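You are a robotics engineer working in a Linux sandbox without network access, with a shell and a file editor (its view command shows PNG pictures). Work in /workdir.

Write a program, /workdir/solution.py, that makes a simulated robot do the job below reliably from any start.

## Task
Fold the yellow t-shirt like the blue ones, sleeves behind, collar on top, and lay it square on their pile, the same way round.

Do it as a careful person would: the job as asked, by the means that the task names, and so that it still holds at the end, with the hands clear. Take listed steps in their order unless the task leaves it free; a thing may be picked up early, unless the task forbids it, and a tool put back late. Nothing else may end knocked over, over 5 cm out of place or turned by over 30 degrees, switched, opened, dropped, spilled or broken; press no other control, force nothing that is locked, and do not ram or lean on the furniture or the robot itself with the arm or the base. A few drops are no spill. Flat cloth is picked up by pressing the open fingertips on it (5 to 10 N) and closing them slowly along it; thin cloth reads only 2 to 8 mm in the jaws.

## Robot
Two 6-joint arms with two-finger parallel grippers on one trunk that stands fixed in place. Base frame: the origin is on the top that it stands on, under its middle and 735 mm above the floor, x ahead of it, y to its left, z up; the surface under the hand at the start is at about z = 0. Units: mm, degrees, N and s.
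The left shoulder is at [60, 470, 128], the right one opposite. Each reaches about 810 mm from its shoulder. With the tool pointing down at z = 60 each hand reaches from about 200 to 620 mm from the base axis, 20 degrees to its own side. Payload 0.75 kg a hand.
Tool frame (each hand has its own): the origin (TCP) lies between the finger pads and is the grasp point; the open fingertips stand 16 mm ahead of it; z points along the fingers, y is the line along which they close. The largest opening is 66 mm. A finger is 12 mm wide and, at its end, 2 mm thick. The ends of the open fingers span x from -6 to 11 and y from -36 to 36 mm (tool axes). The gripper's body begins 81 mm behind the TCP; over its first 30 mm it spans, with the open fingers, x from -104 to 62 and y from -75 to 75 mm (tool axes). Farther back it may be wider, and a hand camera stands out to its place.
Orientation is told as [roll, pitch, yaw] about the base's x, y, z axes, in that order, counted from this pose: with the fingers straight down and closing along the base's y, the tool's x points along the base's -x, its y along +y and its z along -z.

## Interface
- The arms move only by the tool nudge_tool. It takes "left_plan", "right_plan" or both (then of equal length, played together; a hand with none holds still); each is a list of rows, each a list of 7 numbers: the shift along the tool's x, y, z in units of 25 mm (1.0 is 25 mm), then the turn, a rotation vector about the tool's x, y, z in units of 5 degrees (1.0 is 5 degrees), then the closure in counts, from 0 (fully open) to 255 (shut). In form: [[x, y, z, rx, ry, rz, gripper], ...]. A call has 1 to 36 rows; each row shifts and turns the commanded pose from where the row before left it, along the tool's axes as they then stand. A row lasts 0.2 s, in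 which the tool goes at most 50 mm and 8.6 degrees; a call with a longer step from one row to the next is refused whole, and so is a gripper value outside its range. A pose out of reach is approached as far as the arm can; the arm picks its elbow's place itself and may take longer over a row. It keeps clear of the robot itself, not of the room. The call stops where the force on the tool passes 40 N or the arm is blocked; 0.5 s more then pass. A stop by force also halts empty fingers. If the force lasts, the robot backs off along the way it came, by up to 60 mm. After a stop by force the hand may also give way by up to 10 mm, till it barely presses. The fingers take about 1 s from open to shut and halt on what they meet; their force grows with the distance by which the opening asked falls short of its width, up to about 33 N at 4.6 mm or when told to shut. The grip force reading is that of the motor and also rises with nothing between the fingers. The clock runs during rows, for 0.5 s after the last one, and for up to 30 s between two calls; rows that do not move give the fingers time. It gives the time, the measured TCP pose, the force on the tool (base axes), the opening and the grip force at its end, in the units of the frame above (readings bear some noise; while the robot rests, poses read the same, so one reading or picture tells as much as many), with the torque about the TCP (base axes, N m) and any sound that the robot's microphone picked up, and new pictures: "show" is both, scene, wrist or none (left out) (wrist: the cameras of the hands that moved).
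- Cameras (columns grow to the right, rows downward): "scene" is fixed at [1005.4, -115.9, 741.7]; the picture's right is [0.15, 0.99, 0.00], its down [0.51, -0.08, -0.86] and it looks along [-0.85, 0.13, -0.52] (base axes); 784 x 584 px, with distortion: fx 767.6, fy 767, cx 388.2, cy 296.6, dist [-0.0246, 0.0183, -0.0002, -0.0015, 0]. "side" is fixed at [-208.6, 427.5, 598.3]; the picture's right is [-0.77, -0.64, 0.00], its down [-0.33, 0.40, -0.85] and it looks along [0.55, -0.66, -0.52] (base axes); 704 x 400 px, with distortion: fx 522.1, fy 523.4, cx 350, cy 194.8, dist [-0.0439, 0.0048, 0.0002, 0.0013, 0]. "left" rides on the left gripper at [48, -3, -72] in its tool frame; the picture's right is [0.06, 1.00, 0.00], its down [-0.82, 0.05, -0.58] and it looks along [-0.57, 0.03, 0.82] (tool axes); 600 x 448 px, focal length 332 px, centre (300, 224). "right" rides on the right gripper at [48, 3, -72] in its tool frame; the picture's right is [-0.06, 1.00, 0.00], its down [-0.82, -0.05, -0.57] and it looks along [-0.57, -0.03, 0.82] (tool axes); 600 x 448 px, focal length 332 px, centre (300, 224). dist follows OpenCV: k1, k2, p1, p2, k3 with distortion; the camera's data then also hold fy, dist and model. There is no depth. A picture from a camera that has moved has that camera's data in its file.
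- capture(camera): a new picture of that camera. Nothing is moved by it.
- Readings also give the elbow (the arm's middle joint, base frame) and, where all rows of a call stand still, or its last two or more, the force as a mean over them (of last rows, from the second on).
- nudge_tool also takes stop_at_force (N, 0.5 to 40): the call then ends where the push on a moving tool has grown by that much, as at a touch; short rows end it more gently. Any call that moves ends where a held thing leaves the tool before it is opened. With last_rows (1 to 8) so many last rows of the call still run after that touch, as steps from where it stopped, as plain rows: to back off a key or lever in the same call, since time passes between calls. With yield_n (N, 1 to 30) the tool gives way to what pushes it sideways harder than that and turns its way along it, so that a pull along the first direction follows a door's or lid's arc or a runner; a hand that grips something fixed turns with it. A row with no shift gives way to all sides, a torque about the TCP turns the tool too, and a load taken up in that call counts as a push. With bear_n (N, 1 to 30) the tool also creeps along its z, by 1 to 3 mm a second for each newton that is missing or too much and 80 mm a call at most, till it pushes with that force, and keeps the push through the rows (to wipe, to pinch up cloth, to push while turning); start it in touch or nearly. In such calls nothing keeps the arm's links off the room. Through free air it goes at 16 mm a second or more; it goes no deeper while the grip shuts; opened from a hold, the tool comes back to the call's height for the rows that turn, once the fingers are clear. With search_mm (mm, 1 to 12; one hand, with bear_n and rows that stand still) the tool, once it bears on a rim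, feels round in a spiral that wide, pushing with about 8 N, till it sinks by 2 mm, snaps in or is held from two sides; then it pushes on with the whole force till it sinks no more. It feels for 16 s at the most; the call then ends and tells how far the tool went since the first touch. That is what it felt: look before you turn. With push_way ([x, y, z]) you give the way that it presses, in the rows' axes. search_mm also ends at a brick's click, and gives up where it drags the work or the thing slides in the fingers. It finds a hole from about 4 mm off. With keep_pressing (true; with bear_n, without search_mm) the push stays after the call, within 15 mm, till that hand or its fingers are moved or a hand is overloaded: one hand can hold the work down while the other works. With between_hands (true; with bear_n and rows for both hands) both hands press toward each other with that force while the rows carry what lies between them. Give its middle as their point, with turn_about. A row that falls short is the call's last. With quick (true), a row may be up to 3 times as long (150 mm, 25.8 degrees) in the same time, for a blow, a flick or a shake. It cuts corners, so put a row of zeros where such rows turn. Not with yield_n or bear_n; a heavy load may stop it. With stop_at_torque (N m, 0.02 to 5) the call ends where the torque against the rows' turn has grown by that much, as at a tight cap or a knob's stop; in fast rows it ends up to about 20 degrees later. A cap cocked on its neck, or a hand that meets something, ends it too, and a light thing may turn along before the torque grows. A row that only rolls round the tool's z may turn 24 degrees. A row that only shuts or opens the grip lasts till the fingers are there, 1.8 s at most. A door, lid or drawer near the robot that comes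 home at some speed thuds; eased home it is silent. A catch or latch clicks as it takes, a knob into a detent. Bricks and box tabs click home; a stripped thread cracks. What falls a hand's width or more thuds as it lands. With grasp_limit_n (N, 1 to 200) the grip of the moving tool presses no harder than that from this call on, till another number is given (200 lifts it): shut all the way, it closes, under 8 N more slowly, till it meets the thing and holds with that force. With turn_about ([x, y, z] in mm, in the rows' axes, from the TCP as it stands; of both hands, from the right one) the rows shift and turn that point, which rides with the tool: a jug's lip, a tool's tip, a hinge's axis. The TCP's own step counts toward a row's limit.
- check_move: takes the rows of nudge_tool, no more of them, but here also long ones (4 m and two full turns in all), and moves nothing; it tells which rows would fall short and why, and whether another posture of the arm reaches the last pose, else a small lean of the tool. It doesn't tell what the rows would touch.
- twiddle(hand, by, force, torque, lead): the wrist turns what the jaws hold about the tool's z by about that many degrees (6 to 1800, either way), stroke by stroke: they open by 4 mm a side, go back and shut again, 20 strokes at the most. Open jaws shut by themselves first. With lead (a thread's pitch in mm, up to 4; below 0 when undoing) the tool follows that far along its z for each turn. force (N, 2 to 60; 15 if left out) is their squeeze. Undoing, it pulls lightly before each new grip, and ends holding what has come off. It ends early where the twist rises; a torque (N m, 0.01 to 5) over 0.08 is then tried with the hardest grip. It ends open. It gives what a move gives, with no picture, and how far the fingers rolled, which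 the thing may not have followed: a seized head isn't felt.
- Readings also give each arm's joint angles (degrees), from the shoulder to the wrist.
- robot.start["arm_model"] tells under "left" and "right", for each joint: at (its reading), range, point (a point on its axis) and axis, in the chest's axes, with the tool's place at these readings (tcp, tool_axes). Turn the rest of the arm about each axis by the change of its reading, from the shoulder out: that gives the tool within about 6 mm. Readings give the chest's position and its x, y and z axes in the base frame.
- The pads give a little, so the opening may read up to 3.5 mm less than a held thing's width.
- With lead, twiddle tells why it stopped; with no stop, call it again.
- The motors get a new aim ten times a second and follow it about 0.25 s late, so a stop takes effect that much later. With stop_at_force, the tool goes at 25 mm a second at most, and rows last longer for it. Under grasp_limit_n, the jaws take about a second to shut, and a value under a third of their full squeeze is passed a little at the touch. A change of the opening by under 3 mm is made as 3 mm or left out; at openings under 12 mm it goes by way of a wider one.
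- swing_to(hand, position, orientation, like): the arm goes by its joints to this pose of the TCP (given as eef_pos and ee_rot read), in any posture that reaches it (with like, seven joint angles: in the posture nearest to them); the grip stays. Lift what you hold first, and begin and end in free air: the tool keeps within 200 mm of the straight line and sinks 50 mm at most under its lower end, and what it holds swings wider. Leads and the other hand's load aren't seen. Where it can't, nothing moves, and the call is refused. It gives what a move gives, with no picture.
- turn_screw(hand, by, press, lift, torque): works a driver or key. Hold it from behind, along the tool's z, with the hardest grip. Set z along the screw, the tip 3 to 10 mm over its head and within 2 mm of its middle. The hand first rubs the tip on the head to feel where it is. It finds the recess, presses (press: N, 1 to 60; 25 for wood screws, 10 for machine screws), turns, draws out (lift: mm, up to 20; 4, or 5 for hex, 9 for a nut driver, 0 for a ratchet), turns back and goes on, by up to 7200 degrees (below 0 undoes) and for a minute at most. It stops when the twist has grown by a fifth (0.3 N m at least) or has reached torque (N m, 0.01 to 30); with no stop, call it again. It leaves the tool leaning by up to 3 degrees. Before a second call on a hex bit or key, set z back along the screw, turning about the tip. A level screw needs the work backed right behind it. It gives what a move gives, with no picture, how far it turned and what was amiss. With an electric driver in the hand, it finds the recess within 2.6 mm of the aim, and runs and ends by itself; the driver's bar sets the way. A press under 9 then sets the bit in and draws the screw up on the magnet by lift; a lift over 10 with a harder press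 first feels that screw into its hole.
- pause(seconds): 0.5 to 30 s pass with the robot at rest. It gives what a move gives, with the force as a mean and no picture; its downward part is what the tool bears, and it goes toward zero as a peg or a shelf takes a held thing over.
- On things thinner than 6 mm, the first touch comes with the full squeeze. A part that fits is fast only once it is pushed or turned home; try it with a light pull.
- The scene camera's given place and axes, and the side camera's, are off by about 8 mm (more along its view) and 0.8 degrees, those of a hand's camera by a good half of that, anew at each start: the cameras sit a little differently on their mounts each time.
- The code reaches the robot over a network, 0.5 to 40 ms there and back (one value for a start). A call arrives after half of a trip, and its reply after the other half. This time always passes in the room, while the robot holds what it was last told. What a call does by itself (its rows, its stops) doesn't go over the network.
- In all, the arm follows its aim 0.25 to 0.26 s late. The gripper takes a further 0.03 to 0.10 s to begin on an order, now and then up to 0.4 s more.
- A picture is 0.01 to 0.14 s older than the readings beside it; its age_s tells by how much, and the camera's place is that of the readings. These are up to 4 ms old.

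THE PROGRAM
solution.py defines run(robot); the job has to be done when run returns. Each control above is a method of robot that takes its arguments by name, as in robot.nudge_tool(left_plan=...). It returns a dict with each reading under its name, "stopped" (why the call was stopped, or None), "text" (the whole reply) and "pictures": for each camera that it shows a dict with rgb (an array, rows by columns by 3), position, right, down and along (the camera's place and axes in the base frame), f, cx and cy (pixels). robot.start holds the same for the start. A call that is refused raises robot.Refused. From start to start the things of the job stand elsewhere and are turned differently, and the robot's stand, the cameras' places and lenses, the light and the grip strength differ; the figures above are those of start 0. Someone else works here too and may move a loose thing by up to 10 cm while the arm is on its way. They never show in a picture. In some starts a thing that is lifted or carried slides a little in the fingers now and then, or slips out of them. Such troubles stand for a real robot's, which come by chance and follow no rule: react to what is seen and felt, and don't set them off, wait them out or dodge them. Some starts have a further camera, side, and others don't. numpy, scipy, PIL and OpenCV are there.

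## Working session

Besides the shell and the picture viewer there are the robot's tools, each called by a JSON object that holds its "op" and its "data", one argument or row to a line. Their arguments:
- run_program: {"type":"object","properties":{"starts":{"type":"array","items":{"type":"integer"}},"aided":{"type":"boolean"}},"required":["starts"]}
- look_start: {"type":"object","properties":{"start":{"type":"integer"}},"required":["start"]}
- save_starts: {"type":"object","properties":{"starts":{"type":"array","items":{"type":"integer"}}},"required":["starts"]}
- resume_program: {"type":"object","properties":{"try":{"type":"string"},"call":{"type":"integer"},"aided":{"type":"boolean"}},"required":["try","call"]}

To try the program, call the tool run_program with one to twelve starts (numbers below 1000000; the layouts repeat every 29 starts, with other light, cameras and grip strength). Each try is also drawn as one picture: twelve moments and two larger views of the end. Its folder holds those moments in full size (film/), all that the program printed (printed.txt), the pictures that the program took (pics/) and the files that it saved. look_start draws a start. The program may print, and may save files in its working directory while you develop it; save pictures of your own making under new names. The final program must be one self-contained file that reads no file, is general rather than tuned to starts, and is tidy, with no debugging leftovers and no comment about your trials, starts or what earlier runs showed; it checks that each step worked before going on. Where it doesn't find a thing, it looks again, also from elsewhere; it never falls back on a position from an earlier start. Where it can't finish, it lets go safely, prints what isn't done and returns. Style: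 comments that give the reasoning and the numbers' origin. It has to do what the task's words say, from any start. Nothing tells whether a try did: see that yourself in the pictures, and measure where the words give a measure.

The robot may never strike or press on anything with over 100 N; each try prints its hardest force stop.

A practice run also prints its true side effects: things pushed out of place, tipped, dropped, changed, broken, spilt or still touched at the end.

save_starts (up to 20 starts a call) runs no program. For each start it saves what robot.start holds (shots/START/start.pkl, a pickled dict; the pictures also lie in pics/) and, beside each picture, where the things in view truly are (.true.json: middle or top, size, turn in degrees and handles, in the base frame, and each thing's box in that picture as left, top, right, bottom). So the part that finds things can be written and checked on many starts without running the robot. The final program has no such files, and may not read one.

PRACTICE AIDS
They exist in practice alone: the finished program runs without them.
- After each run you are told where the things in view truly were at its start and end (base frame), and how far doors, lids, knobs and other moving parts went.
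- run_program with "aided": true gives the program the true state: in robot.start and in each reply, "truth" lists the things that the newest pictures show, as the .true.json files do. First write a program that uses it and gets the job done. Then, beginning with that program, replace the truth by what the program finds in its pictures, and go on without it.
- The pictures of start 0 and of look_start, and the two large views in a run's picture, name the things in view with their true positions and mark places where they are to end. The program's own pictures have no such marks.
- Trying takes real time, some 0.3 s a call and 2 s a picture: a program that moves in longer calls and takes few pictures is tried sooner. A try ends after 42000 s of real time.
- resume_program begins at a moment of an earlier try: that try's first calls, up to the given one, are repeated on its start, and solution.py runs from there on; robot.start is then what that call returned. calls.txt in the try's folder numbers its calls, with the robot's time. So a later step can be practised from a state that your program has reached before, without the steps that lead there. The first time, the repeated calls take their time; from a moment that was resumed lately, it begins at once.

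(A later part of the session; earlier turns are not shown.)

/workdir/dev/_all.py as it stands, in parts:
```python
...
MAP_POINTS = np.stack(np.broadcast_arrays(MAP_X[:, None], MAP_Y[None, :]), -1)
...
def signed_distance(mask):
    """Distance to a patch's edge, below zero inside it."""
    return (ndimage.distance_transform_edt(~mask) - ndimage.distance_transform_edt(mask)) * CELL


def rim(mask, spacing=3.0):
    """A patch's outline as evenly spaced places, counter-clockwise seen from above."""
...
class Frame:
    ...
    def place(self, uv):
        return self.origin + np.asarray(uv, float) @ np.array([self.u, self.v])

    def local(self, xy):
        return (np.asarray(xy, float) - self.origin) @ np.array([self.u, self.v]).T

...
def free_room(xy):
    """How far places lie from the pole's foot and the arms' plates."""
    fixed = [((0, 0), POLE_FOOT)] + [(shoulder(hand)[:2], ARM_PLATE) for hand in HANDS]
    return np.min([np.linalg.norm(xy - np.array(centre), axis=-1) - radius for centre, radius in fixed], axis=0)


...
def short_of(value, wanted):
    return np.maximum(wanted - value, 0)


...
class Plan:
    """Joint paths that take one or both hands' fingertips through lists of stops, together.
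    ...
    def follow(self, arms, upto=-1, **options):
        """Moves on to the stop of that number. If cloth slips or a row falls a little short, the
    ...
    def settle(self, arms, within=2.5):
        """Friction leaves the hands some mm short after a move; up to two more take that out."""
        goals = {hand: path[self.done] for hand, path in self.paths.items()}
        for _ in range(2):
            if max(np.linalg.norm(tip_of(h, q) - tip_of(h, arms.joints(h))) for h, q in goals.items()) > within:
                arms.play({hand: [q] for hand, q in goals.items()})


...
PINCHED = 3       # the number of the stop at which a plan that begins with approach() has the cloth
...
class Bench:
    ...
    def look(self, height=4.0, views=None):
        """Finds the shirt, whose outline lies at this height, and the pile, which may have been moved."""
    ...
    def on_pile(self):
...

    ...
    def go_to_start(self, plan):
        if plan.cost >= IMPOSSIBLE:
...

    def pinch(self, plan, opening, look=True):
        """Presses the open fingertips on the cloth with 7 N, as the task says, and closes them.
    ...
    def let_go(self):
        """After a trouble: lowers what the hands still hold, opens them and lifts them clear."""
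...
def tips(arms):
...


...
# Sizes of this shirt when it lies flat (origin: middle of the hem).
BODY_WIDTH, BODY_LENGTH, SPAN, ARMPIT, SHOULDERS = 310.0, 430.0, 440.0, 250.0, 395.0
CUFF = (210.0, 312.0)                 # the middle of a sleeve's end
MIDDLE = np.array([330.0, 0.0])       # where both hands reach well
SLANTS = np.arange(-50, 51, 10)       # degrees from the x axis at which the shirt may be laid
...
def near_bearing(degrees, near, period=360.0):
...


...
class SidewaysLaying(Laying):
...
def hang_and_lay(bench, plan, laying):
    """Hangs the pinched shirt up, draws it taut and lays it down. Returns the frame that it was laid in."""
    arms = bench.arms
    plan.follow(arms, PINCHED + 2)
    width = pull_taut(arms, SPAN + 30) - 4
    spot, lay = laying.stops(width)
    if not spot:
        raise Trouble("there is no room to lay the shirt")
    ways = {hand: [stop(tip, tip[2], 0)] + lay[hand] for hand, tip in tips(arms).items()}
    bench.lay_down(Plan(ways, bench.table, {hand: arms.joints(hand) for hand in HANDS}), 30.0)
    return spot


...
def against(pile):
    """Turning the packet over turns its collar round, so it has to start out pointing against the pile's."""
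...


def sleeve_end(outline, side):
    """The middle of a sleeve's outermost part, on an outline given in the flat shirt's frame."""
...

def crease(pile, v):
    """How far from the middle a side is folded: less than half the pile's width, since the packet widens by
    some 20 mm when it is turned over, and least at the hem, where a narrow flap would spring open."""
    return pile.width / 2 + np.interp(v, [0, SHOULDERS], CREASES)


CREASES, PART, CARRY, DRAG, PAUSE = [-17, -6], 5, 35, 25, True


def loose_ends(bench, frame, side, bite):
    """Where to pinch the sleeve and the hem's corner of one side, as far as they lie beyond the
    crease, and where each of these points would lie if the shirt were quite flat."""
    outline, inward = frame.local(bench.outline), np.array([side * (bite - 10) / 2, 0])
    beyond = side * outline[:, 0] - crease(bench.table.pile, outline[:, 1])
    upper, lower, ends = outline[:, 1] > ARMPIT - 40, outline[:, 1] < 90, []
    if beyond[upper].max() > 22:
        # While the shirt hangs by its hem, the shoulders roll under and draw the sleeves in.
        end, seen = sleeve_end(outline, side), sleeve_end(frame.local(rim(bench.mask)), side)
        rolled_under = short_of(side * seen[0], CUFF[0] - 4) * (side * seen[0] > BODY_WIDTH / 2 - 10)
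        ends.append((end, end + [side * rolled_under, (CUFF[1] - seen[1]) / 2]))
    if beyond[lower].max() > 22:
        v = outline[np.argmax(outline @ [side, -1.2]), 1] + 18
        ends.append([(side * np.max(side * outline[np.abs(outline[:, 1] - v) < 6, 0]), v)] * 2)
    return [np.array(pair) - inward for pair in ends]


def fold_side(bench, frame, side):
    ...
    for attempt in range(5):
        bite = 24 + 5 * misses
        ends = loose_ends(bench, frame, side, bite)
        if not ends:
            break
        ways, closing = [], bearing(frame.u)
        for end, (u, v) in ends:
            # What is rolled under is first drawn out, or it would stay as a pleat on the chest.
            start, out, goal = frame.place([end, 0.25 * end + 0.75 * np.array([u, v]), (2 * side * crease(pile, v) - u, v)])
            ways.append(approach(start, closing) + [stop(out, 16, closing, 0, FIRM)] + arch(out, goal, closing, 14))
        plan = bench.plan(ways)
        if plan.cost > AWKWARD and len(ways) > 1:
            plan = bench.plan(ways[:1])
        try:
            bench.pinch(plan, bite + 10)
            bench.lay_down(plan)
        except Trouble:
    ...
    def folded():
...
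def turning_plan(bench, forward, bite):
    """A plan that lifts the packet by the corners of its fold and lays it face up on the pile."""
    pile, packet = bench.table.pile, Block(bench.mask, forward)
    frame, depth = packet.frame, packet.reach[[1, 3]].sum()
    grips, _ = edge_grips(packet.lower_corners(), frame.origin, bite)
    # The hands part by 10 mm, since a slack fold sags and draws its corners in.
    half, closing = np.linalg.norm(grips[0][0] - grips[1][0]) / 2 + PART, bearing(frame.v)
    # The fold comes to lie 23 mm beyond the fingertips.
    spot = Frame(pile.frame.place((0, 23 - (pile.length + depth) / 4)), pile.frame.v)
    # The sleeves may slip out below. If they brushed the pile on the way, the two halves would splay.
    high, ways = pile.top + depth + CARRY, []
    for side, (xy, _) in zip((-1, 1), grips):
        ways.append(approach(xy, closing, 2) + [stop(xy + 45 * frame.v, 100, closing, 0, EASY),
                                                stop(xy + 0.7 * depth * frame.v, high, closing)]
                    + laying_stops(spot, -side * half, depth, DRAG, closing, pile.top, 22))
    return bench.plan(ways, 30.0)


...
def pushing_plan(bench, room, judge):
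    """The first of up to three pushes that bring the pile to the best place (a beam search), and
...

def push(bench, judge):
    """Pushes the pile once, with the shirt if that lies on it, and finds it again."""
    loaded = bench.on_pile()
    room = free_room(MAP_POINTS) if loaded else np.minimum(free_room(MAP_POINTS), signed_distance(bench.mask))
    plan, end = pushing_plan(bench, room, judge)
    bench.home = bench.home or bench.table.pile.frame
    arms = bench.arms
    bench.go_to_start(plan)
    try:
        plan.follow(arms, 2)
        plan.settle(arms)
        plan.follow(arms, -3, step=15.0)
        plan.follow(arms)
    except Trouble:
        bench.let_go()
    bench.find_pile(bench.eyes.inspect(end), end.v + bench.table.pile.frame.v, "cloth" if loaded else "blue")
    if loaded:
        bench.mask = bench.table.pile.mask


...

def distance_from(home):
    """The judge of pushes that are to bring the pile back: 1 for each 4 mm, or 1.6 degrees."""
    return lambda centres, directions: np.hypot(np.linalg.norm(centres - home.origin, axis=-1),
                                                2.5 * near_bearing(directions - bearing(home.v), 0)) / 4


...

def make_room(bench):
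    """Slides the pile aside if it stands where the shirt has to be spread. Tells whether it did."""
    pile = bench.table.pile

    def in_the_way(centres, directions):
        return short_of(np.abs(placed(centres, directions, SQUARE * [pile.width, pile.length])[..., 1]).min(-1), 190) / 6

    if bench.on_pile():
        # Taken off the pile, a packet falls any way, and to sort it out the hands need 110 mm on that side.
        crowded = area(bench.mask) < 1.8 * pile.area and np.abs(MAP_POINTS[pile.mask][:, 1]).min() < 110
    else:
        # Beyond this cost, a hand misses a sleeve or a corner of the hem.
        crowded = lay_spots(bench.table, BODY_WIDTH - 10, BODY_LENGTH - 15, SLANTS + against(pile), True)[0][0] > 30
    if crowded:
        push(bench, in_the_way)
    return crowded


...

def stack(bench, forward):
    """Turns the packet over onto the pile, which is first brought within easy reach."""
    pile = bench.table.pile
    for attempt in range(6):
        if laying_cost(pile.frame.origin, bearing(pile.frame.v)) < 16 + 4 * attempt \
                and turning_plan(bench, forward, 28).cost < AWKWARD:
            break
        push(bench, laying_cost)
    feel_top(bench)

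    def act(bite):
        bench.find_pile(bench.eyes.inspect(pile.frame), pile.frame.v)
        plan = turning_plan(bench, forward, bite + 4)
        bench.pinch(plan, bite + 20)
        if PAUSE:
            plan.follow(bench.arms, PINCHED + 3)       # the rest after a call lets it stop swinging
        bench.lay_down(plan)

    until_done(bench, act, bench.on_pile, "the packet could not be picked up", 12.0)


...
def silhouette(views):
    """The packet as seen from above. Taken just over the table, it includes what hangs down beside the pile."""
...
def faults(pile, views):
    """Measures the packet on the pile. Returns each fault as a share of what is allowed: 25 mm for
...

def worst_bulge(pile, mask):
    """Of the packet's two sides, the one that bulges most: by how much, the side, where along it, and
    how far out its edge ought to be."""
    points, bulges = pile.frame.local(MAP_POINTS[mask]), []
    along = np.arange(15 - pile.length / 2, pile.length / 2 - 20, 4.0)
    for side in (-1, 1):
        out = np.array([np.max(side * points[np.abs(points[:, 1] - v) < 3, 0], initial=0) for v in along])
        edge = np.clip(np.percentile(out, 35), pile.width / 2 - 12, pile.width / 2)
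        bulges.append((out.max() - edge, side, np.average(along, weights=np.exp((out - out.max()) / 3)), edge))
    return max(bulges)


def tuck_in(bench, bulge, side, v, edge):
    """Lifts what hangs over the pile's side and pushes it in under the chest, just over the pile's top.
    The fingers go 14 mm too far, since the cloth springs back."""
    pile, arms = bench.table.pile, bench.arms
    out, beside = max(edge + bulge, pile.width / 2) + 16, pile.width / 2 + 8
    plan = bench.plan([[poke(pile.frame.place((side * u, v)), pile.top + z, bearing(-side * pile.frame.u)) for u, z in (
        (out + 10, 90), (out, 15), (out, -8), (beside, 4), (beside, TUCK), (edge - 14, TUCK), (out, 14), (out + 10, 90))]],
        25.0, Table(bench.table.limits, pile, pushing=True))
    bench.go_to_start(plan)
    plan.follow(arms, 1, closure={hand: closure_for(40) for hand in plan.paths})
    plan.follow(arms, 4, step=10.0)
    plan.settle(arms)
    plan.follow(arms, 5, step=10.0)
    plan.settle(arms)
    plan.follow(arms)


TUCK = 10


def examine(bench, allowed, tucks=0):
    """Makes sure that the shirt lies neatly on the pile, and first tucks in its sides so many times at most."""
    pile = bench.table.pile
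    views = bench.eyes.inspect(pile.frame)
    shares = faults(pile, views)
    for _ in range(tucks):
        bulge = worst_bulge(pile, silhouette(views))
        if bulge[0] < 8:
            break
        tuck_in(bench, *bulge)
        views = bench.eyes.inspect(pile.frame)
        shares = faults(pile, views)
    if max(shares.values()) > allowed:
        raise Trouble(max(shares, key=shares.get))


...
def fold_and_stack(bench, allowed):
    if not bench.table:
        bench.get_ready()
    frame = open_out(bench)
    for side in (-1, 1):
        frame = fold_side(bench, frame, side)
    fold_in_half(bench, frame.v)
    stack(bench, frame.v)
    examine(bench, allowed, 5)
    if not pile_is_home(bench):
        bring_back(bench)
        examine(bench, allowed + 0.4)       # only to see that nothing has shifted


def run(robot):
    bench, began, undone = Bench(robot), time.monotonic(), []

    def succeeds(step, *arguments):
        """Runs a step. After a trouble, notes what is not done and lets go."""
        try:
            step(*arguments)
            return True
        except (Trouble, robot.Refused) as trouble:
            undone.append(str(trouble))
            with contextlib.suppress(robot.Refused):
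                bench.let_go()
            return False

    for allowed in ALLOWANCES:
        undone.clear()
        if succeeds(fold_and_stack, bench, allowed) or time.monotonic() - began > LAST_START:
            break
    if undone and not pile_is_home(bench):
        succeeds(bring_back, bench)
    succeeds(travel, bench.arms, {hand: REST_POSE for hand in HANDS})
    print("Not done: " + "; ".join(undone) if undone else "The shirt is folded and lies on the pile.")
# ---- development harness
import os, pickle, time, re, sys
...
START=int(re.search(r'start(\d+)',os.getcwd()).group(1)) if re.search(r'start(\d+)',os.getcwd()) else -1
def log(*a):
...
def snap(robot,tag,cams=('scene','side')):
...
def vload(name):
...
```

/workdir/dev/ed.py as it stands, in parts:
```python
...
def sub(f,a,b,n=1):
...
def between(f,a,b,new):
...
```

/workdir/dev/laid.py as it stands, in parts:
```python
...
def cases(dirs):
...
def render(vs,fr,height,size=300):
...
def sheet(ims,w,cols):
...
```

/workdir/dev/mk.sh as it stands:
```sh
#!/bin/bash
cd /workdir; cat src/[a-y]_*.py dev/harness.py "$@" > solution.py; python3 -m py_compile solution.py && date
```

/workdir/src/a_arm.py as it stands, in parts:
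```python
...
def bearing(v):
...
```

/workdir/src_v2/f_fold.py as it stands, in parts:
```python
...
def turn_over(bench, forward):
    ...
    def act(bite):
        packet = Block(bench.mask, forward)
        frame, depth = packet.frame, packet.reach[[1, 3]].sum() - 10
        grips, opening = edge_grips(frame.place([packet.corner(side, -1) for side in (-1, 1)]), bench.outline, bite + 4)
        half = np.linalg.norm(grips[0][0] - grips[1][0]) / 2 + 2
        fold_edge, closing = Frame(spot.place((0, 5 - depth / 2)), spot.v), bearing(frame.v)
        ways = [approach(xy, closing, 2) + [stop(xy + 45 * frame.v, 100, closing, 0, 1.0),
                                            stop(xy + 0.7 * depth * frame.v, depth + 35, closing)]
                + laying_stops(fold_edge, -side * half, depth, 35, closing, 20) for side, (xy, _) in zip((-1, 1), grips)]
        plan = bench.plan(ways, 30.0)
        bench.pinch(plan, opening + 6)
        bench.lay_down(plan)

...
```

```bash
cd /workdir && cp -r src src_v6 && cat dev/ed.py && grep -n 'ARM_PLATE\b' src/a_arm.py && python3 - <<'E'
import sys; sys.path.insert(0,'dev')
from ed import *
between(F,'def crease(pile, v):','def loose_ends','''def crease(pile, v):
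    """How far from the middle a side is folded. The packet widens by some 20 mm when it is turned over, and by
    more if the collar lies toward the pole, where one side is folded with a single hand. The flap is widest
    at the hem, where a narrow one would spring open."""
    return pile.width / 2 - np.interp(v, [0, SHOULDERS], [15, 7]) - 4 * (against(pile) == 180)


''')
sub(F,'''        # While the shirt hangs by its hem, the shoulders roll under and draw the sleeves in.
        end, seen = sleeve_end(outline, side), sleeve_end(frame.local(rim(bench.mask)), side)
        rolled_under = short_of(side * seen[0], CUFF[0] - 4) * (side * seen[0] > BODY_WIDTH / 2 - 10)
        ends.append((end, end + [side * rolled_under, (CUFF[1] - seen[1]) / 2]))
''','''        # While the shirt hangs by its hem, a shoulder may roll under. Flat, it reaches as far out as the body;
        # the sleeve is drawn in by about 0.4 of what it lacks.
        whole = frame.local(rim(bench.mask))
        end, seen = sleeve_end(outline, side), sleeve_end(whole, side)
        shoulder_out = np.max(side * whole[whole[:, 1] > SHOULDERS - 17, 0], initial=100)
        rolled_under = 0.4 * short_of(shoulder_out, BODY_WIDTH / 2) * (side * seen[0] > BODY_WIDTH / 2 - 10)
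        ends.append((end, end + [side * rolled_under, (CUFF - seen[1]) / 2]))
''')
sub(E,'CUFF = (210.0, 312.0)                 # the middle of a sleeve\'s end\n','')
sub(E,'BODY_WIDTH, BODY_LENGTH, SPAN, ARMPIT, SHOULDERS = 310.0, 430.0, 440.0, 250.0, 395.0','BODY_WIDTH, BODY_LENGTH, SPAN, ARMPIT, CUFF, SHOULDERS = 310.0, 430.0, 440.0, 250.0, 312.0, 395.0')
sub(F,'frame.place([end, 0.25 * end + 0.75 * np.array([u, v]), (2 * side * crease(pile, v) - u, v)])','frame.place([end, (u, v), (2 * side * crease(pile, v) - u, v)])')
sub(F,'/ 2 + PART,','/ 2 + 5,'); sub(F,'depth + CARRY','depth + 35'); sub(F,'depth, DRAG,','depth, 25,')
sub(G,'''        if PAUSE:
            plan.follow(bench.arms, PINCHED + 3)       # the rest after a call lets it stop swinging
''','''        plan.follow(bench.arms, PINCHED + 3)
        plan.settle(bench.arms)       # meanwhile it stops swinging
''')
sub(G,'''        plan = turning_plan(bench, forward, bite + 4)
        bench.pinch(plan, bite + 20)''','''        plan = turning_plan(bench, forward, bite + EXTRA)
        bench.pinch(plan, bite + EXTRA + 16)''')
sub(G,'def stack(bench','EXTRA = 4\n\n\ndef stack(bench')
between(G,'def push(bench, judge):','    arms = bench.arms\n    bench.go_to_start(plan)\n    try:','''def push(bench, judge):
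    """Pushes the pile once, with the shirt if that lies on it, and finds it again."""
    pile, loaded = bench.table.pile, bench.on_pile()
    bench.home = bench.home or pile.frame
    # Where the pile stood at first there is room for it, however close that is to an arm's plate.
    stood = (np.abs(bench.home.local(MAP_POINTS)) < [pile.width / 2 + 8, pile.length / 2 + 8]).all(2)
    room = np.maximum(free_room(MAP_POINTS), np.where(stood, 15, -np.inf))
    plan, end = pushing_plan(bench, room if loaded else np.minimum(room, signed_distance(bench.mask)), judge)
''')
sub(G,'end.v + bench.table.pile.frame.v, "cloth"','end.v + pile.frame.v, "cloth"'); sub(G,'bench.mask = bench.table.pile.mask','bench.mask = pile.mask')
between(G,'def distance_from(home):','def make_room','''def distance_from(home, centres, directions):
    """How far a pile in these frames is from its place, in mm; a degree counts as 2.5 mm."""
    return np.hypot(np.linalg.norm(centres - home.origin, axis=-1), 2.5 * near_bearing(directions - bearing(home.v), 0))


def pile_is_home(bench, near=20.0):
    frame = bench.home and bench.table.pile.frame
    return not frame or distance_from(bench.home, frame.origin, bearing(frame.v)) < near


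def bring_back(bench):
    """Slides the pile back to within 20 mm of where it stood. After a few pushes, more of the 50 mm
    that the task allows will do."""
    def judge(centres, directions):       # the last 15 mm are not worth another push
        return np.hypot(distance_from(bench.home, centres, directions), 20) / 3

    bench.look(bench.table.pile.height)
    for near in (20, 20, 24, 28, 32, 34, 36, 36):
        try:
            push(bench, judge)
        except Trouble:
            bench.let_go()
        if pile_is_home(bench, near):
            return


''')
between(H,'def worst_bulge','def tuck_in','''def worst_bulge(pile, mask, tucked):
    """Where the packet's sides bulge most, apart from the places (side, v) that are tucked in already:
    by how much, the side, where along it, and how far out its edge ought to be."""
    points, bulges = pile.frame.local(MAP_POINTS[mask]), []
    along = np.arange(15 - pile.length / 2, pile.length / 2 - 20, 4.0)
    for side in (-1, 1):
        out = np.array([np.max(side * points[np.abs(points[:, 1] - v) < 3, 0], initial=0) for v in along])
        edge = np.clip(np.percentile(out, 35), pile.width / 2 - 10, pile.width / 2)
        for done, v in tucked:
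            out[(done == side) & (np.abs(along - v) < 38)] = 0
        bulges.append((out.max() - edge, side, np.average(along, weights=np.exp((out - out.max()) / 3)), edge))
    return max(bulges)


''')
sub(H,'(beside, TUCK), (edge - 14, TUCK)','(beside, 10), (edge - 14, 10)'); sub(H,'TUCK = 10\n\n\n','')
sub(H,'''    shares = faults(pile, views)
    for _ in range(tucks):
        bulge = worst_bulge(pile, silhouette(views))
        if bulge[0] < 8:
            break
        tuck_in(bench, *bulge)
''','''    shares, tucked = faults(pile, views), []
    while len(tucked) < tucks:
        bulge, side, v, edge = worst_bulge(pile, silhouette(views), tucked)
        if bulge < 8:
            break
        tucked.append((side, v))
        try:
            tuck_in(bench, bulge, side, v, edge)
        except Trouble:
            bench.let_go()
''')
sub(H,'examine(bench, allowed, 5)','examine(bench, allowed, 4)')
sub(H,'''        succeeds(bring_back, bench)
''','''        succeeds(bring_back, bench)
    if not pile_is_home(bench, 45):
        undone.append("the pile is not back in its place")
''')
E
cat dev/two.py dev/b.py dev/t.py | head -90
```

```text
A,B,C,D,E,F,G,H=('/workdir/src/'+n+'.py' for n in('a_arm','b_see','c_move','d_grip','e_spread','f_fold','g_pile','h_run'))
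def sub(f,a,b,n=1):
    s=open(f).read(); assert s.count(a)==n,(f,a,s.count(a)); open(f,'w').write(s.replace(a,b))
def between(f,a,b,new):
    s=open(f).read(); i=s.index(a); j=s.index(b,i) if b else len(s); open(f,'w').write(s[:i]+new+s[j:])
141:POLE_FOOT, ARM_PLATE = 45.0, 110.0
ALLOWANCES=(0.85,1.0)
import sys,re
# b.py RUN starts... : one short token per event
run=sys.argv[1]
for s in sys.argv[2:]:
    out=[]
    for l in open(f'/workdir/runs/{run}_start{s}/log.txt'):
        w=l.split()
        if not w: continue
        k=w[0]
        if k=='LOOK': st=w[2]; out.append(f"| {w[1]}{ {'open_out':'o','fold_side':'S','fold_in_half':'H','stack':'P','bring_back':'B'}.get(st,st)}"+('^' if int(w[8])>12 else '')+(f' {w[10]}x{w[11]}' if st in('fold_in_half','fold_side') else ''))
        elif k=='FIT_FLAT' and st=='open_out': out.append('m%.0f'%float(w[-2]))
        elif k=='HOLD' and w[2]!='None': out.append(w[1]+(w[2] if int(w[2])>200 else ''))
        elif k=='PULL_TAUT': out.append('w'+w[1])
        elif k=='FETCH': out.append('FETCH')
        elif k=='TROUBLE': out.append('!'+re.sub(r"(the shirt|the|is|was|a) ","",re.search(r'''\(['"](.*)['"]\)''',l)[1])[:22].replace('pinch came up ',''))
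        elif k=='PUSHING_PLAN': out.append('push')
        elif k=='FAULTS': out.append(f'[{w[1]}x{w[2]} '+' '.join(x for x in w[3:] if float(re.sub('[a-z]','',x))>.8)+']')
        elif k=='BULGE': out.append('b%d/%d'%tuple(map(float,re.findall(r'-?[\d.]+',l)[:2])))
        elif k=='FELT': out.append('felt%.0f/%.0f'%(float(w[1]),float(w[2])))
        elif k=='END': out.append('min'+w[4])
        elif 'passed its limit' in l: out.append('STOP')
        elif 'left the tool' in l: out.append('slip')
        elif k=='Traceback': out.append('CRASH')
    print(f'== {s}',' '.join(out))
import sys; sys.path.insert(0,'/workdir/dev')
from fake import *
import types,glob
for a in sys.argv[1:]:
    R,S=a.split('/'); S=int(S)
    d=f'/tmp/000_start{S}'; os.makedirs(d,exist_ok=True); os.chdir(d); open('log.txt','w')
    M=types.ModuleType('M'); exec(open('/workdir/solution.py').read().replace("/workdir/cal","/tmp/cal"),M.__dict__)
    r=f'/workdir/runs/{R}_start{S}/'
    seq=sorted(glob.glob(r+'v_[0-9]*.pkl')); laid=glob.glob(r+'v_laid*.pkl')[0]
    it=iter(seq[:1]+seq+[laid]*99); state=[r+'v_pile.pkl']
    def survey(s):
        f=next(it); state[0]=laid if f==laid else state[0]; return M.vload(f)
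    M.Eyes.survey=survey; M.Eyes.calibrate=lambda s:[]; M.Eyes.inspect=lambda s,xy:M.vload(state[0]); M.vdump=lambda *a:0; M.Bench.unlike=lambda *a:0; M.ALLOWANCES=(.85,)
    M.run(Fake(S)); os.system('grep -v "^  c" log.txt | cut -c1-120 | tail -62')
```

```bash
cd /workdir && cat > dev/x.py <<'E'
CAP=170
_ft,_wb,_se=feel_top,worst_bulge,Plan.settle
NST=[START//2]
def feel_top(b):
    global EXTRA
    _ft(b); NST[0]+=1; EXTRA=(-4,14)[NST[0]%2]; log('FELT',b.table.pile.top,EXTRA)
def worst_bulge(*a): r=_wb(*a); log('BULGE',np.round(r)); return r
def settle2(s,arms,*a):
    _se(s,arms,*a)
    if sys._getframe(1).f_code.co_name=='act' and 'tmp' not in os.getcwd():
        log('HANG',tips(arms)); snap(arms.robot,'hang',[c for c in('scene','side') if c in arms.robot.start['pictures']])
Plan.settle=settle2
E
bash dev/mk.sh dev/e15.py dev/x.py && timeout 550 python3 dev/t.py 022/26 2>&1 | tail -32
```

```text
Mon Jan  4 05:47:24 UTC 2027
FOUND [ 177. -115.] 2 TRUE []
TURNING_PLAN 3158 (2.8s)
PUSHING_PLAN ['right'] cost 3 to [ 212. -113.] 5 (2.0s)
FOUND [ 177. -115.] 2 TRUE []
TURNING_PLAN 3158 (2.8s)
PUSHING_PLAN ['right'] cost 3 to [ 212. -113.] 5 (1.9s)
FOUND [ 177. -115.] 2 TRUE []
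TURNING_PLAN 3158 (2.9s)
PUSHING_PLAN ['right'] cost 3 to [ 212. -113.] 5 (1.9s)
FOUND [ 177. -115.] 2 TRUE []
TURNING_PLAN 3158 (2.9s)
PUSHING_PLAN ['right'] cost 3 to [ 212. -113.] 5 (1.9s)
FOUND [ 177. -115.] 2 TRUE []
TURNING_PLAN 3158 (2.9s)
PUSHING_PLAN ['right'] cost 3 to [ 212. -113.] 5 (1.9s)
FOUND [ 177. -115.] 2 TRUE []
FELT 54.0 -4
FOUND [ 177. -115.] 2 TRUE []
TURNING_PLAN 3158 (2.9s)
PLAN 3158 {'right': array([323.,  86.]), 'left': array([382., 195.])}
PINCH r w66.0 tip[ 177. -115.  162.] tilt[0. 0.] el95 l w66.0 tip[341. 395. 325.] tilt[-15.   0.] el90
TROUBLE Trouble('the shirt is out of reach') ['until_done', 'act', 'pinch2', 'pinch2', 'pinch', 'go_to_start']
LOOK 8 stack call 89 area 424 print 136 block 188 219 [103. 113.  99. 128.] 0.87 None
MEASURE laid1 call 89 min 1
FAULTS 189 219 col0.41 pile0.00 size0.57 edge1.30 out2.17 sq0.48 smooth0.30
BULGE [12. -1. 34. 94.]
MEASURE laid2 call 94 min 1
FAULTS 189 219 col0.41 pile0.00 size0.57 edge1.30 out2.17 sq0.48 smooth0.30
BULGE [ 4. -1. 15. 94.]
TROUBLE Trouble('something sticks out') ['succeeds', 'fold_and_stack', 'examine']
END call 95 min 1 []
Not done: something sticks out
```

{"op": "run_program", "data": {
  "starts": [116,118,120,125,127,130,131,132,133,138,142,144],
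  "aided": true
}}

```text
start 116: the program ran to its end; ended at 1164 s after 621 calls; force stops 0; side effects: none; picture: runs/027_start116/film.png
truly, at the start (base frame, mm): yellow t-shirt middle [210.0, -41.0, 31.0], its own corners (two of the hem, then the upper outer ends) [[180.0, -57.0, 8.0], [206.0, -60.0, 1.0], [280.0, -119.0, 1.0], [169.0, 54.0, 2.0]], the middle of its top edge [251.0, -18.0, 2.0], 21% lying open; folded blue t-shirt middle [271.0, -322.0, 31.0], turned -55.0 degrees; folded blue t-shirt middle [274.0, -322.0, 10.0], turned -56.0 degrees
truly, at the end (base frame, mm): yellow t-shirt middle [408.0, 29.0, 13.0], its own corners (two of the hem, then the upper outer ends) [[585.0, 139.0, 13.0], [511.0, -94.0, 12.0], [258.0, -95.0, 13.0], [335.0, 67.0, 10.0]], the middle of its top edge [250.0, 113.0, 2.0], 47% lying open; folded blue t-shirt middle [287.0, -315.0, 31.0], turned -75.0 degrees; folded blue t-shirt middle [289.0, -314.0, 10.0], turned -75.0 degrees

start 118: the program ran to its end; ended at 1281 s after 683 calls; force stops 0; side effects: tee pile was pushed out of place; child tee is still touched; picture: runs/027_start118/film.png
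truly, at the start (base frame, mm): yellow t-shirt middle [301.0, -171.0, 31.0], its own corners (two of the hem, then the upper outer ends) [[333.0, -159.0, 8.0], [307.0, -152.0, 1.0], [242.0, -85.0, 1.0], [329.0, -270.0, 2.0]], the middle of its top edge [258.0, -188.0, 2.0], 21% lying open; folded blue t-shirt middle [206.0, 134.0, 31.0], turned 104.0 degrees; folded blue t-shirt middle [204.0, 135.0, 10.0], turned 103.0 degrees
truly, at the end (base frame, mm): yellow t-shirt middle [117.0, -5.0, 17.0], its own corners (two of the hem, then the upper outer ends) [[171.0, -115.0, 5.0], [229.0, 17.0, 4.0], [110.0, -62.0, 24.0], [166.0, -2.0, 15.0]], the middle of its top edge [175.0, -92.0, 2.0], 23% lying open; folded blue t-shirt middle [261.0, 288.0, 31.0], turned 93.0 degrees; folded blue t-shirt middle [259.0, 286.0, 10.0], turned 92.0 degrees

start 120: the program ran to its end; ended at 747 s after 388 calls; force stops 0; side effects: none; picture: runs/027_start120/film.png
truly, at the start (base frame, mm): yellow t-shirt middle [321.0, 76.0, 31.0], its own corners (two of the hem, then the upper outer ends) [[354.0, 82.0, 8.0], [330.0, 93.0, 1.0], [280.0, 172.0, 1.0], [328.0, -27.0, 2.0]], the middle of its top edge [274.0, 68.0, 2.0], 22% lying open; folded blue t-shirt middle [321.0, 482.0, 31.0], turned 55.0 degrees; folded blue t-shirt middle [320.0, 485.0, 10.0], turned 54.0 degrees
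truly, at the end (base frame, mm): yellow t-shirt middle [340.0, 436.0, 56.0], its own corners (two of the hem, then the upper outer ends) [[232.0, 453.0, 49.0], [288.0, 535.0, 43.0], [283.0, 439.0, 64.0], [320.0, 434.0, 46.0]], the middle of its top edge [254.0, 504.0, 43.0], 27% lying open; folded blue t-shirt middle [321.0, 460.0, 31.0], turned 56.0 degrees; folded blue t-shirt middle [324.0, 458.0, 10.0], turned 55.0 degrees
The shirt is folded and lies on the pile.

start 125: the program ran to its end; ended at 1206 s after 626 calls; force stops 0; side effects: tee pile was pushed out of place; picture: runs/027_start125/film.png
truly, at the start (base frame, mm): yellow t-shirt middle [205.0, 213.0, 31.0], its own corners (two of the hem, then the upper outer ends) [[171.0, 216.0, 8.0], [192.0, 199.0, 1.0], [224.0, 111.0, 1.0], [221.0, 316.0, 2.0]], the middle of its top edge [252.0, 211.0, 2.0], 21% lying open; folded blue t-shirt middle [161.0, -188.0, 31.0], turned -112.0 degrees; folded blue t-shirt middle [163.0, -191.0, 10.0], turned -113.0 degrees
truly, at the end (base frame, mm): yellow t-shirt middle [317.0, 114.0, 10.0], its own corners (two of the hem, then the upper outer ends) [[209.0, -92.0, 8.0], [464.0, -9.0, 5.0], [478.0, 180.0, 1.0], [123.0, 194.0, 13.0]], the middle of its top edge [293.0, 232.0, 3.0], 64% lying open; folded blue t-shirt middle [296.0, -240.0, 31.0], turned -112.0 degrees; folded blue t-shirt middle [287.0, -237.0, 10.0], turned -111.0 degrees

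start 127: the program ran to its end; ended at 567 s after 294 calls; force stops 0; side effects: none; picture: runs/027_start127/film.png
truly, at the start (base frame, mm): yellow t-shirt middle [291.0, -48.0, 31.0], its own corners (two of the hem, then the upper outer ends) [[321.0, -32.0, 8.0], [294.0, -29.0, 1.0], [221.0, 29.0, 1.0], [332.0, -142.0, 2.0]], the middle of its top edge [250.0, -71.0, 2.0], 21% lying open; folded blue t-shirt middle [286.0, 370.0, 31.0], turned 113.0 degrees; folded blue t-shirt middle [283.0, 371.0, 10.0], turned 112.0 degrees
truly, at the end (base frame, mm): yellow t-shirt middle [300.0, 378.0, 58.0], its own corners (two of the hem, then the upper outer ends) [[253.0, 309.0, 43.0], [199.0, 410.0, 43.0], [252.0, 329.0, 66.0], [259.0, 386.0, 56.0]], the middle of its top edge [196.0, 344.0, 43.0], 27% lying open; folded blue t-shirt middle [289.0, 371.0, 31.0], turned 114.0 degrees; folded blue t-shirt middle [286.0, 371.0, 10.0], turned 113.0 degrees
The shirt is folded and lies on the pile.

start 130: the program ran to its end; ended at 1378 s after 726 calls; force stops 0; side effects: none; picture: runs/027_start130/film.png
truly, at the start (base frame, mm): yellow t-shirt middle [130.0, 101.0, 31.0], its own corners (two of the hem, then the upper outer ends) [[97.0, 94.0, 8.0], [121.0, 84.0, 1.0], [176.0, 8.0, 1.0], [116.0, 204.0, 2.0]], the middle of its top edge [175.0, 112.0, 2.0], 21% lying open; folded blue t-shirt middle [123.0, -192.0, 31.0], turned -109.0 degrees; folded blue t-shirt middle [125.0, -195.0, 10.0], turned -110.0 degrees
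truly, at the end (base frame, mm): yellow t-shirt middle [106.0, -184.0, 57.0], its own corners (two of the hem, then the upper outer ends) [[164.0, -154.0, 43.0], [162.0, -252.0, 47.0], [178.0, -161.0, 48.0], [131.0, -192.0, 50.0]], the middle of its top edge [230.0, -223.0, 45.0], 28% lying open; folded blue t-shirt middle [125.0, -200.0, 31.0], turned -105.0 degrees; folded blue t-shirt middle [124.0, -193.0, 10.0], turned -106.0 degrees
The shirt is folded and lies on the pile.

start 131: the program ran to its end; ended at 1378 s after 740 calls; force stops 0; side effects: tee pile was pushed out of place; picture: runs/027_start131/film.png
truly, at the start (base frame, mm): yellow t-shirt middle [273.0, 66.0, 31.0], its own corners (two of the hem, then the upper outer ends) [[303.0, 82.0, 8.0], [277.0, 85.0, 1.0], [204.0, 144.0, 1.0], [313.0, -29.0, 2.0]], the middle of its top edge [232.0, 44.0, 2.0], 21% lying open; folded blue t-shirt middle [394.0, 415.0, 31.0], turned 119.0 degrees; folded blue t-shirt middle [391.0, 416.0, 10.0], turned 118.0 degrees
truly, at the end (base frame, mm): yellow t-shirt middle [424.0, 35.0, 14.0], its own corners (two of the hem, then the upper outer ends) [[515.0, 9.0, 14.0], [509.0, 81.0, 15.0], [478.0, 27.0, 12.0], [424.0, 12.0, 17.0]], the middle of its top edge [538.0, 31.0, 2.0], 28% lying open; folded blue t-shirt middle [198.0, 216.0, 31.0], turned 97.0 degrees; folded blue t-shirt middle [193.0, 213.0, 10.0], turned 97.0 degrees

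start 132: the program ran to its end; ended at 1313 s after 695 calls; force stops 0; side effects: tee pile was pushed out of place; picture: runs/027_start132/film.png
truly, at the start (base frame, mm): yellow t-shirt middle [82.0, 224.0, 31.0], its own corners (two of the hem, then the upper outer ends) [[49.0, 222.0, 8.0], [72.0, 209.0, 1.0], [115.0, 126.0, 1.0], [83.0, 328.0, 2.0]], the middle of its top edge [129.0, 229.0, 2.0], 21% lying open; folded blue t-shirt middle [169.0, -194.0, 31.0], turned -103.0 degrees; folded blue t-shirt middle [171.0, -197.0, 10.0], turned -104.0 degrees
truly, at the end (base frame, mm): yellow t-shirt middle [230.0, 5.0, 9.0], its own corners (two of the hem, then the upper outer ends) [[290.0, 225.0, 2.0], [371.0, 135.0, 2.0], [185.0, -5.0, 29.0], [344.0, -49.0, 10.0]], the middle of its top edge [143.0, -199.0, 13.0], 55% lying open; folded blue t-shirt middle [320.0, -308.0, 31.0], turned -76.0 degrees; folded blue t-shirt middle [321.0, -310.0, 10.0], turned -78.0 degrees

start 133: the program ran to its end; ended at 1259 s after 664 calls; force stops 0; side effects: tee pile was pushed out of place; picture: runs/027_start133/film.png
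truly, at the start (base frame, mm): yellow t-shirt middle [107.0, 153.0, 31.0], its own corners (two of the hem, then the upper outer ends) [[83.0, 130.0, 8.0], [109.0, 134.0, 1.0], [196.0, 98.0, 1.0], [42.0, 233.0, 2.0]], the middle of its top edge [141.0, 186.0, 2.0], 21% lying open; folded blue t-shirt middle [93.0, -240.0, 31.0], turned -100.0 degrees; folded blue t-shirt middle [95.0, -242.0, 10.0], turned -101.0 degrees
truly, at the end (base frame, mm): yellow t-shirt middle [316.0, 53.0, 5.0], its own corners (two of the hem, then the upper outer ends) [[521.0, -111.0, 2.0], [534.0, 202.0, 7.0], [244.0, 234.0, 1.0], [178.0, -60.0, 11.0]], the middle of its top edge [122.0, 48.0, 2.0], 88% lying open; folded blue t-shirt middle [291.0, -318.0, 31.0], turned -76.0 degrees; folded blue t-shirt middle [290.0, -315.0, 10.0], turned -77.0 degrees

start 138: the program ran to its end; ended at 1354 s after 739 calls; force stops 1, the hardest at 40 N; side effects: none; picture: runs/027_start138/film.png
truly, at the start (base frame, mm): yellow t-shirt middle [314.0, -114.0, 31.0], its own corners (two of the hem, then the upper outer ends) [[346.0, -102.0, 8.0], [320.0, -95.0, 1.0], [255.0, -28.0, 1.0], [343.0, -213.0, 2.0]], the middle of its top edge [271.0, -131.0, 2.0], 21% lying open; folded blue t-shirt middle [253.0, 188.0, 31.0], turned 64.0 degrees; folded blue t-shirt middle [252.0, 192.0, 10.0], turned 63.0 degrees
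truly, at the end (base frame, mm): yellow t-shirt middle [274.0, 174.0, 57.0], its own corners (two of the hem, then the upper outer ends) [[190.0, 166.0, 48.0], [248.0, 274.0, 46.0], [229.0, 171.0, 60.0], [247.0, 236.0, 61.0]], the middle of its top edge [164.0, 235.0, 43.0], 28% lying open; folded blue t-shirt middle [258.0, 187.0, 31.0], turned 61.0 degrees; folded blue t-shirt middle [253.0, 183.0, 10.0], turned 61.0 degrees
The shirt is folded and lies on the pile.

start 142: the program ran to its end; ended at 1191 s after 636 calls; force stops 0; side effects: tee pile was pushed out of place; picture: runs/027_start142/film.png
truly, at the start (base frame, mm): yellow t-shirt middle [127.0, 161.0, 31.0], its own corners (two of the hem, then the upper outer ends) [[94.0, 150.0, 8.0], [120.0, 143.0, 1.0], [181.0, 72.0, 1.0], [104.0, 261.0, 2.0]], the middle of its top edge [171.0, 176.0, 2.0], 21% lying open; folded blue t-shirt middle [179.0, -118.0, 31.0], turned -89.0 degrees
truly, at the end (base frame, mm): yellow t-shirt middle [515.0, -23.0, 9.0], its own corners (two of the hem, then the upper outer ends) [[356.0, 110.0, 2.0], [548.0, 220.0, 3.0], [390.0, -38.0, 4.0], [553.0, -44.0, 30.0]], the middle of its top edge [554.0, -230.0, 9.0], 51% lying open; folded blue t-shirt middle [267.0, -321.0, 31.0], turned -62.0 degrees; folded blue t-shirt middle [269.0, -321.0, 10.0], turned -63.0 degrees

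start 144: the program ran to its end; ended at 1142 s after 608 calls; force stops 0; side effects: tee pile was pushed out of place; picture: runs/027_start144/film.png
truly, at the start (base frame, mm): yellow t-shirt middle [176.0, 138.0, 31.0], its own corners (two of the hem, then the upper outer ends) [[142.0, 139.0, 8.0], [164.0, 124.0, 1.0], [198.0, 37.0, 1.0], [188.0, 241.0, 2.0]], the middle of its top edge [223.0, 138.0, 2.0], 22% lying open; folded blue t-shirt middle [85.0, -229.0, 31.0], turned -73.0 degrees; folded blue t-shirt middle [88.0, -230.0, 10.0], turned -74.0 degrees
truly, at the end (base frame, mm): yellow t-shirt middle [474.0, -37.0, 6.0], its own corners (two of the hem, then the upper outer ends) [[325.0, 157.0, 5.0], [573.0, 189.0, 10.0], [425.0, -81.0, 10.0], [316.0, -187.0, 4.0]], the middle of its top edge [578.0, -190.0, 5.0], 66% lying open; folded blue t-shirt middle [264.0, -291.0, 31.0], turned -85.0 degrees; folded blue t-shirt middle [265.0, -293.0, 10.0], turned -85.0 degrees
```

```bash
cd /workdir && python3 dev/b.py 027 116 118 120 125 127 130 131 132 133 138 142 144
cat > dev/laid2.py <<'E'
import sys; sys.path.insert(0,'/workdir/dev')
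from laid import *
# laid2.py TILE COLS RUN [f]: per attempt the last measure before pushing (f: and the first)
ims=[]
for d in sorted(glob.glob(f'runs/{sys.argv[3]}_*'),key=lambda d:int(d.split('start')[1])):
    C={c[1]:c for c in cases([d])}
    for n,part in enumerate(open(d+'/log.txt').read().split('\nFELT')[1:]):
        part=part.split('\nPUSHING_PLAN')[0]; tags=re.findall(r'MEASURE (laid\d+)',part); fl=re.findall(r'FAULTS (.*)',part)
        if not fl: continue
        for t,f in [(tags[0],fl[0])]*(len(sys.argv)>4)+[(tags[-1],fl[-1])]:
            im=render(vload(f'{d}/v_{t}.pkl'),C[t][2],62.); cv2.rectangle(im,(56,36),(244,264),(255,0,0),1); w=f.split()
            cv2.putText(im,f"{d.split('start')[1]}.{n+1} {t[4:]} {w[0]} "+' '.join(x for x in w[2:] if float(re.sub('[a-z]','',x))>.8),(2,14),0,.45,(0,0,255),1); ims.append(im)
sheet(ims,int(sys.argv[1]),int(sys.argv[2]))
E
python3 dev/laid2.py 260 6 027 f
```

```text
== 116 | 1o^ m110 tips w434 | 2o^ m31 hem w289 | 3o m4 | 4S 224x420 | 5S 160x424 | 6S 163x413 | 7S 153x427 | 8H 162x196 push push push felt39/14 | 9P^ [171x216 out0.83] b13/1 [164x215 col0.81 size1.01 out0.96] b4/-1 !not of pile's size | 10o^ m94 push | 11o^ m74 FETCH | 12o^ m85 tips w427 | 13o m27 tips w471 | 14o m16 tips w481 | 15o m31 tips w448 | 16o m47 tips w476 | 17o m57 tips w413 | 18o m58 tips w474 | 19o m49 tips w391 | 20o m19 tips w485 | 21o m33 hem w308 | 22o^ m6 side w306 | 23o^ m40 hem w265 | 24o m50 tips min174
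== 118 | 1o^ m109 push | 2o^ m109 push | 3o^ m109 tips w431 | 4o^ m32 hem w302 | 5o m6 | 6S 215x422 | 7S 146x417 | 8H 158x205 push felt40/-4 | 9P^ [176x220 out1.05] b17/1 [176x220 col0.95 out0.96] b12/-1 [169x221 out0.98] b6/1 !something sticks out | 10o^ m93 push | 11o^ m93 FETCH | 12o m89 tips w478 | 13o^ m31 hem w315 slip | 14o m64 tips w474 slip | 15o^ m47 !empty | 16o^ m47 !empty | 17o^ m47 !empty | 18o^ m46 FETCH | 19o^ m87 tips w375 | 20o^ m51 tips w361 | 21o m47 tips w394 | 22o^ m17 tips w492 | 23o m26 tips w486 | 24o m34 hem w305 | 25o m4 | 26S 233x429 | 27S 168x425 | 28H 176x187 !did not fold in half | 29o m106 tips w246 | 30o m100 tips min176
== 120 | 1o^ m111 tips w432 | 2o^ m35 hem w303 | 3o m8 hem w302 | 4o m4 | 5S 225x423 | 6S 158x424 | 7H 172x201 push push push felt40/14 | 8P^ [182x200 ] b12/-1 [177x201 edge0.86] b11/1 [177x202 edge0.82] b3/1 | 9B^ push push push push push push push push [178x202 ] min79
== 125 | 1o^ m108 tips w423 | 2o^ m35 hem w293 | 3o m12 hem w274 | 4o m6 | 5S 224x416 | 6S 155x417 | 7S 149x419 | 8H 166x201 felt41/14 | 9P^ [195x215 size1.29 edge0.87 out1.44 sq0.86 smooth1.09] b22/1 !out of reach [195x213 size1.25 edge0.84 out1.40 sq0.83 smooth1.07] b14/1 [192x215 size1.13 out1.18 sq0.83 smooth1.03] b12/-1 [192x215 size1.13 out1.12 sq0.83 smooth0.83] b12/-1 [196x217 size1.40 out1.21 sq0.98] !not of pile's size | 10o^ m86 push | 11o^ m92 FETCH | 12o m85 tips w418 | 13o m43 tips w417 | 14o^ m42 tips w491 | 15o m37 hem w305 | 16o^ m5 side w304 | 17o^ m43 hem w261 | 18o m33 tips w481 | 19o^ m22 tips w457 | 20o m21 tips w491 | 21o m31 tips w482 | 22o m34 hem w324 | 23o^ m12 side w292 | 24o^ m37 hem min177
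== 127 | 1o^ m110 tips w435 | 2o^ m32 hem w307 | 3o m9 | 4S 219x424 | 5S 156x423 | 6H 178x201 push push felt41/-4 | 7P^ [180x203 out0.81] b14/-1 [181x207 out0.82] b15/1 [180x208 ] b7/1 | 8B^ push push push [181x207 ] min60
== 130 | 1o^ m106 tips w424 | 2o^ m30 hem w294 | 3o m6 | 4S 219x416 | 5S 157x422 | 6S 154x424 | 7H 166x193 push felt41/-4 | 8P^ [226x214 col1.36 size3.28 edge2.08 out3.47 sq1.11] b52/-1 [224x215 col1.32 size3.52 edge2.31 out3.84 sq1.36] b45/-1 [225x215 col1.23 size3.45 edge2.24 out3.73 sq1.28] b31/1 [218x211 col1.59 size2.82 edge2.24 out3.73 sq1.25] b30/-1 [217x214 col1.45 size3.05 edge2.46 out4.11 sq1.25] !something sticks out | 9o^ m84 FETCH | 10o^ m83 FETCH | 11o m96 tips w319 | 12o^ m56 tips w419 | 13o^ m42 tips w371 | 14o^ m30 tips w485 | 15o m31 tips w454 | 16o^ m35 hem w294 | 17o m11 hem w307 | 18o m6 | 19S 218x407 | 20S 175x410 | 21S 157x425 | 22H 176x210 push felt39/14 | 23P^ [184x228 ] b12/-1 [182x228 ] b10/1 [177x230 col0.82] b7/-1 | 24B^ push push push push [178x226 ] min185
== 131 | 1o^ m111 tips w427 | 2o^ m32 hem w309 | 3o m9 hem w303 | 4o m6 | 5S 217x426 | 6S 152x420 | 7H 169x217 push push push push felt43/-4 | 8P^ [195x234 size1.44 edge1.14 out1.90 sq0.82] b23/-1 [191x237 size1.17 edge1.21 out2.02] b19/1 [191x238 size1.12 edge1.21 out2.02] b12/-1 [188x237 size1.05 edge1.23 out2.05] b9/-1 [188x238 col0.91 size1.05 edge1.21 out2.02 smooth0.82] !something sticks out | 9o^ m88 push | 10o^ m88 push | 11o^ m92 FETCH | 12o m95 tips w473 | 13o m27 tips w472 | 14o m25 tips w470 | 15o m28 tips w441 | 16o m33 tips w478 | 17o m47 tips w431 | 18o m44 tips w472 | 19o^ m46 tips w408 | 20o^ m24 tips w486 | 21o^ m26 tips w484 | 22o m36 hem w313 | 23o m4 | 24S 230x425 | 25S 158x427 | 26H 173x213 push push felt41/14 min174
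== 132 | 1o^ m103 push | 2o^ m103 tips2111 FETCH | 3o m84 tips w432 | 4o^ m32 hem w308 | 5o m12 hem w301 | 6o m9 | 7S 214x421 | 8S 163x426 | 9S 156x426 | 10H 177x203 push push felt38/14 | 11P^ [186x219 smooth0.93] b12/1 [184x219 smooth1.11] b7/-1 !not smooth | 12o^ m91 push | 13o^ m91 FETCH | 14o^ m85 tips w481 | 15o m27 tips w450 | 16o^ m19 tips w482 | 17o^ m36 tips w446 | 18o m40 tips w484 | 19o^ m31 tips w446 | 20o m31 tips w483 | 21o^ m34 tips !empty | 22o^ m34 tips w429 | 23o m28 tips w484 | 24o^ m39 tips w448 | 25o m28 tips w486 | 26o^ m38 tips w445 | 27o m33 tips w481 | 28o^ m37 tips w439 | 29o m33 tips w479 | 30o^ m39 tips min176
== 133 | 1o^ m104 tips w433 | 2o^ m34 hem w299 | 3o m6 | 4S 208x434 | 5S 165x423 | 6S 149x426 | 7H 177x199 push push felt38/14 | 8P^ [194x216 out1.17 smooth1.08] b16/-1 [189x216 out1.15 smooth1.13] b10/-1 [188x217 out1.17 smooth1.09] b9/-1 [189x217 out1.15 smooth1.11] b9/-1 [191x216 col4.59 out1.13 smooth0.99] !collar not in middle | 9o^ m93 push | 10o^ m90 FETCH | 11o m94 tips w364 | 12o m33 tips w462 | 13o m18 tips w475 | 14o m27 tips w463 | 15o m20 tips w482 | 16o m28 tips w485 | 17o m33 hem w332 | 18o^ m8 side w299 | 19o m31 hem w270 | 20o m29 tips w465 | 21o m27 tips w453 | 22o m19 tips w484 | 23o m28 tips w483 | 24o m34 hem w301 | 25o^ m5 side min174
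== 138 | 1o^ m110 tips w436 | 2o^ m32 hem w301 | 3o m3 | 4S 218x416 | 5S 149x421 STOP !hand could not follow  | 6H 156x414 | 7H 163x205 felt42/-4 | 8P^ [188x218 size1.04 edge0.86 out1.43] b22/-1 [186x218 size0.93 out1.07] b16/1 [180x221 out1.00] b6/-1 !something sticks out | 9o^ m93 push | 10o^ m72 FETCH | 11o^ m74 tips w439 | 12o^ m31 tips w472 | 13o m29 tips w473 | 14o m16 tips w475 | 15o m37 tips w463 | 16o m36 tips w479 | 17o m30 tips w477 | 18o m39 tips w472 | 19o m32 tips w440 | 20o m20 tips w485 | 21o m28 tips w487 | 22o^ m36 hem w310 | 23o m9 | 24S 217x424 | 25S 157x423 | 26H 166x193 push felt40/14 | 27P^ [175x229 ] b10/-1 [171x229 ] b8/1 [168x232 size0.82] b3/-1 | 28B^ push [170x231 ] min182
== 142 | 1o^ m105 tips w429 | 2o^ m30 hem w310 | 3o m5 | 4S 226x423 | 5S 155x418 | 6S 148x420 | 7H 169x208 push felt39/-4 | 8P^ [192x235 size0.87 edge0.97 out1.62] b17/1 [194x234 size0.85 edge1.00 out1.67] b9/-1 [186x232 edge1.00 out1.66] b8/-1 !something sticks out | 9o^ m91 push | 10o^ m68 FETCH | 11o m86 tips w458 | 12o m11 hem12701 side w314 | 13o^ m51 hem w286 | 14o m38 tips w485 | 15o m33 tips w427 | 16o m18 tips w475 | 17o m30 tips w438 | 18o m44 tips w475 | 19o m53 tips w475 | 20o m26 tips w479 | 21o m17 tips !empty | 22o m16 tips w474 | 23o m33 tips w453 | 24o m33 tips w481 | 25o^ m39 tips min178
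== 144 | 1o^ m107 tips w410 | 2o^ m32 hem w311 | 3o m6 | 4S 220x423 | 5S 164x409 | 6S 159x408 | 7H 169x217 push felt41/14 | 8P^ [188x246 size1.08 edge1.08 out1.80] b16/-1 [189x245 size1.10 edge1.10 out1.83] b10/1 [186x246 size1.10 edge1.09 out1.82] b8/-1 [181x247 size1.14 edge1.13 out1.89] b7/1 !something sticks out | 9o^ m85 push | 10o^ m84 FETCH | 11o m89 tips w304 | 12o m38 tips4170 tips4171 FETCH | 13o m91 tips w366 | 14o^ m44 tips w457 | 15o^ m42 tips w403 | 16o m43 tips w385 | 17o^ m12 hem2275 side3422 tips w426 | 18o m35 hem w314 | 19o^ m6 side w308 | 20o m32 hem w277 | 21o m24 tips w472 | 22o m25 tips w454 | 23o m22 tips min176
```

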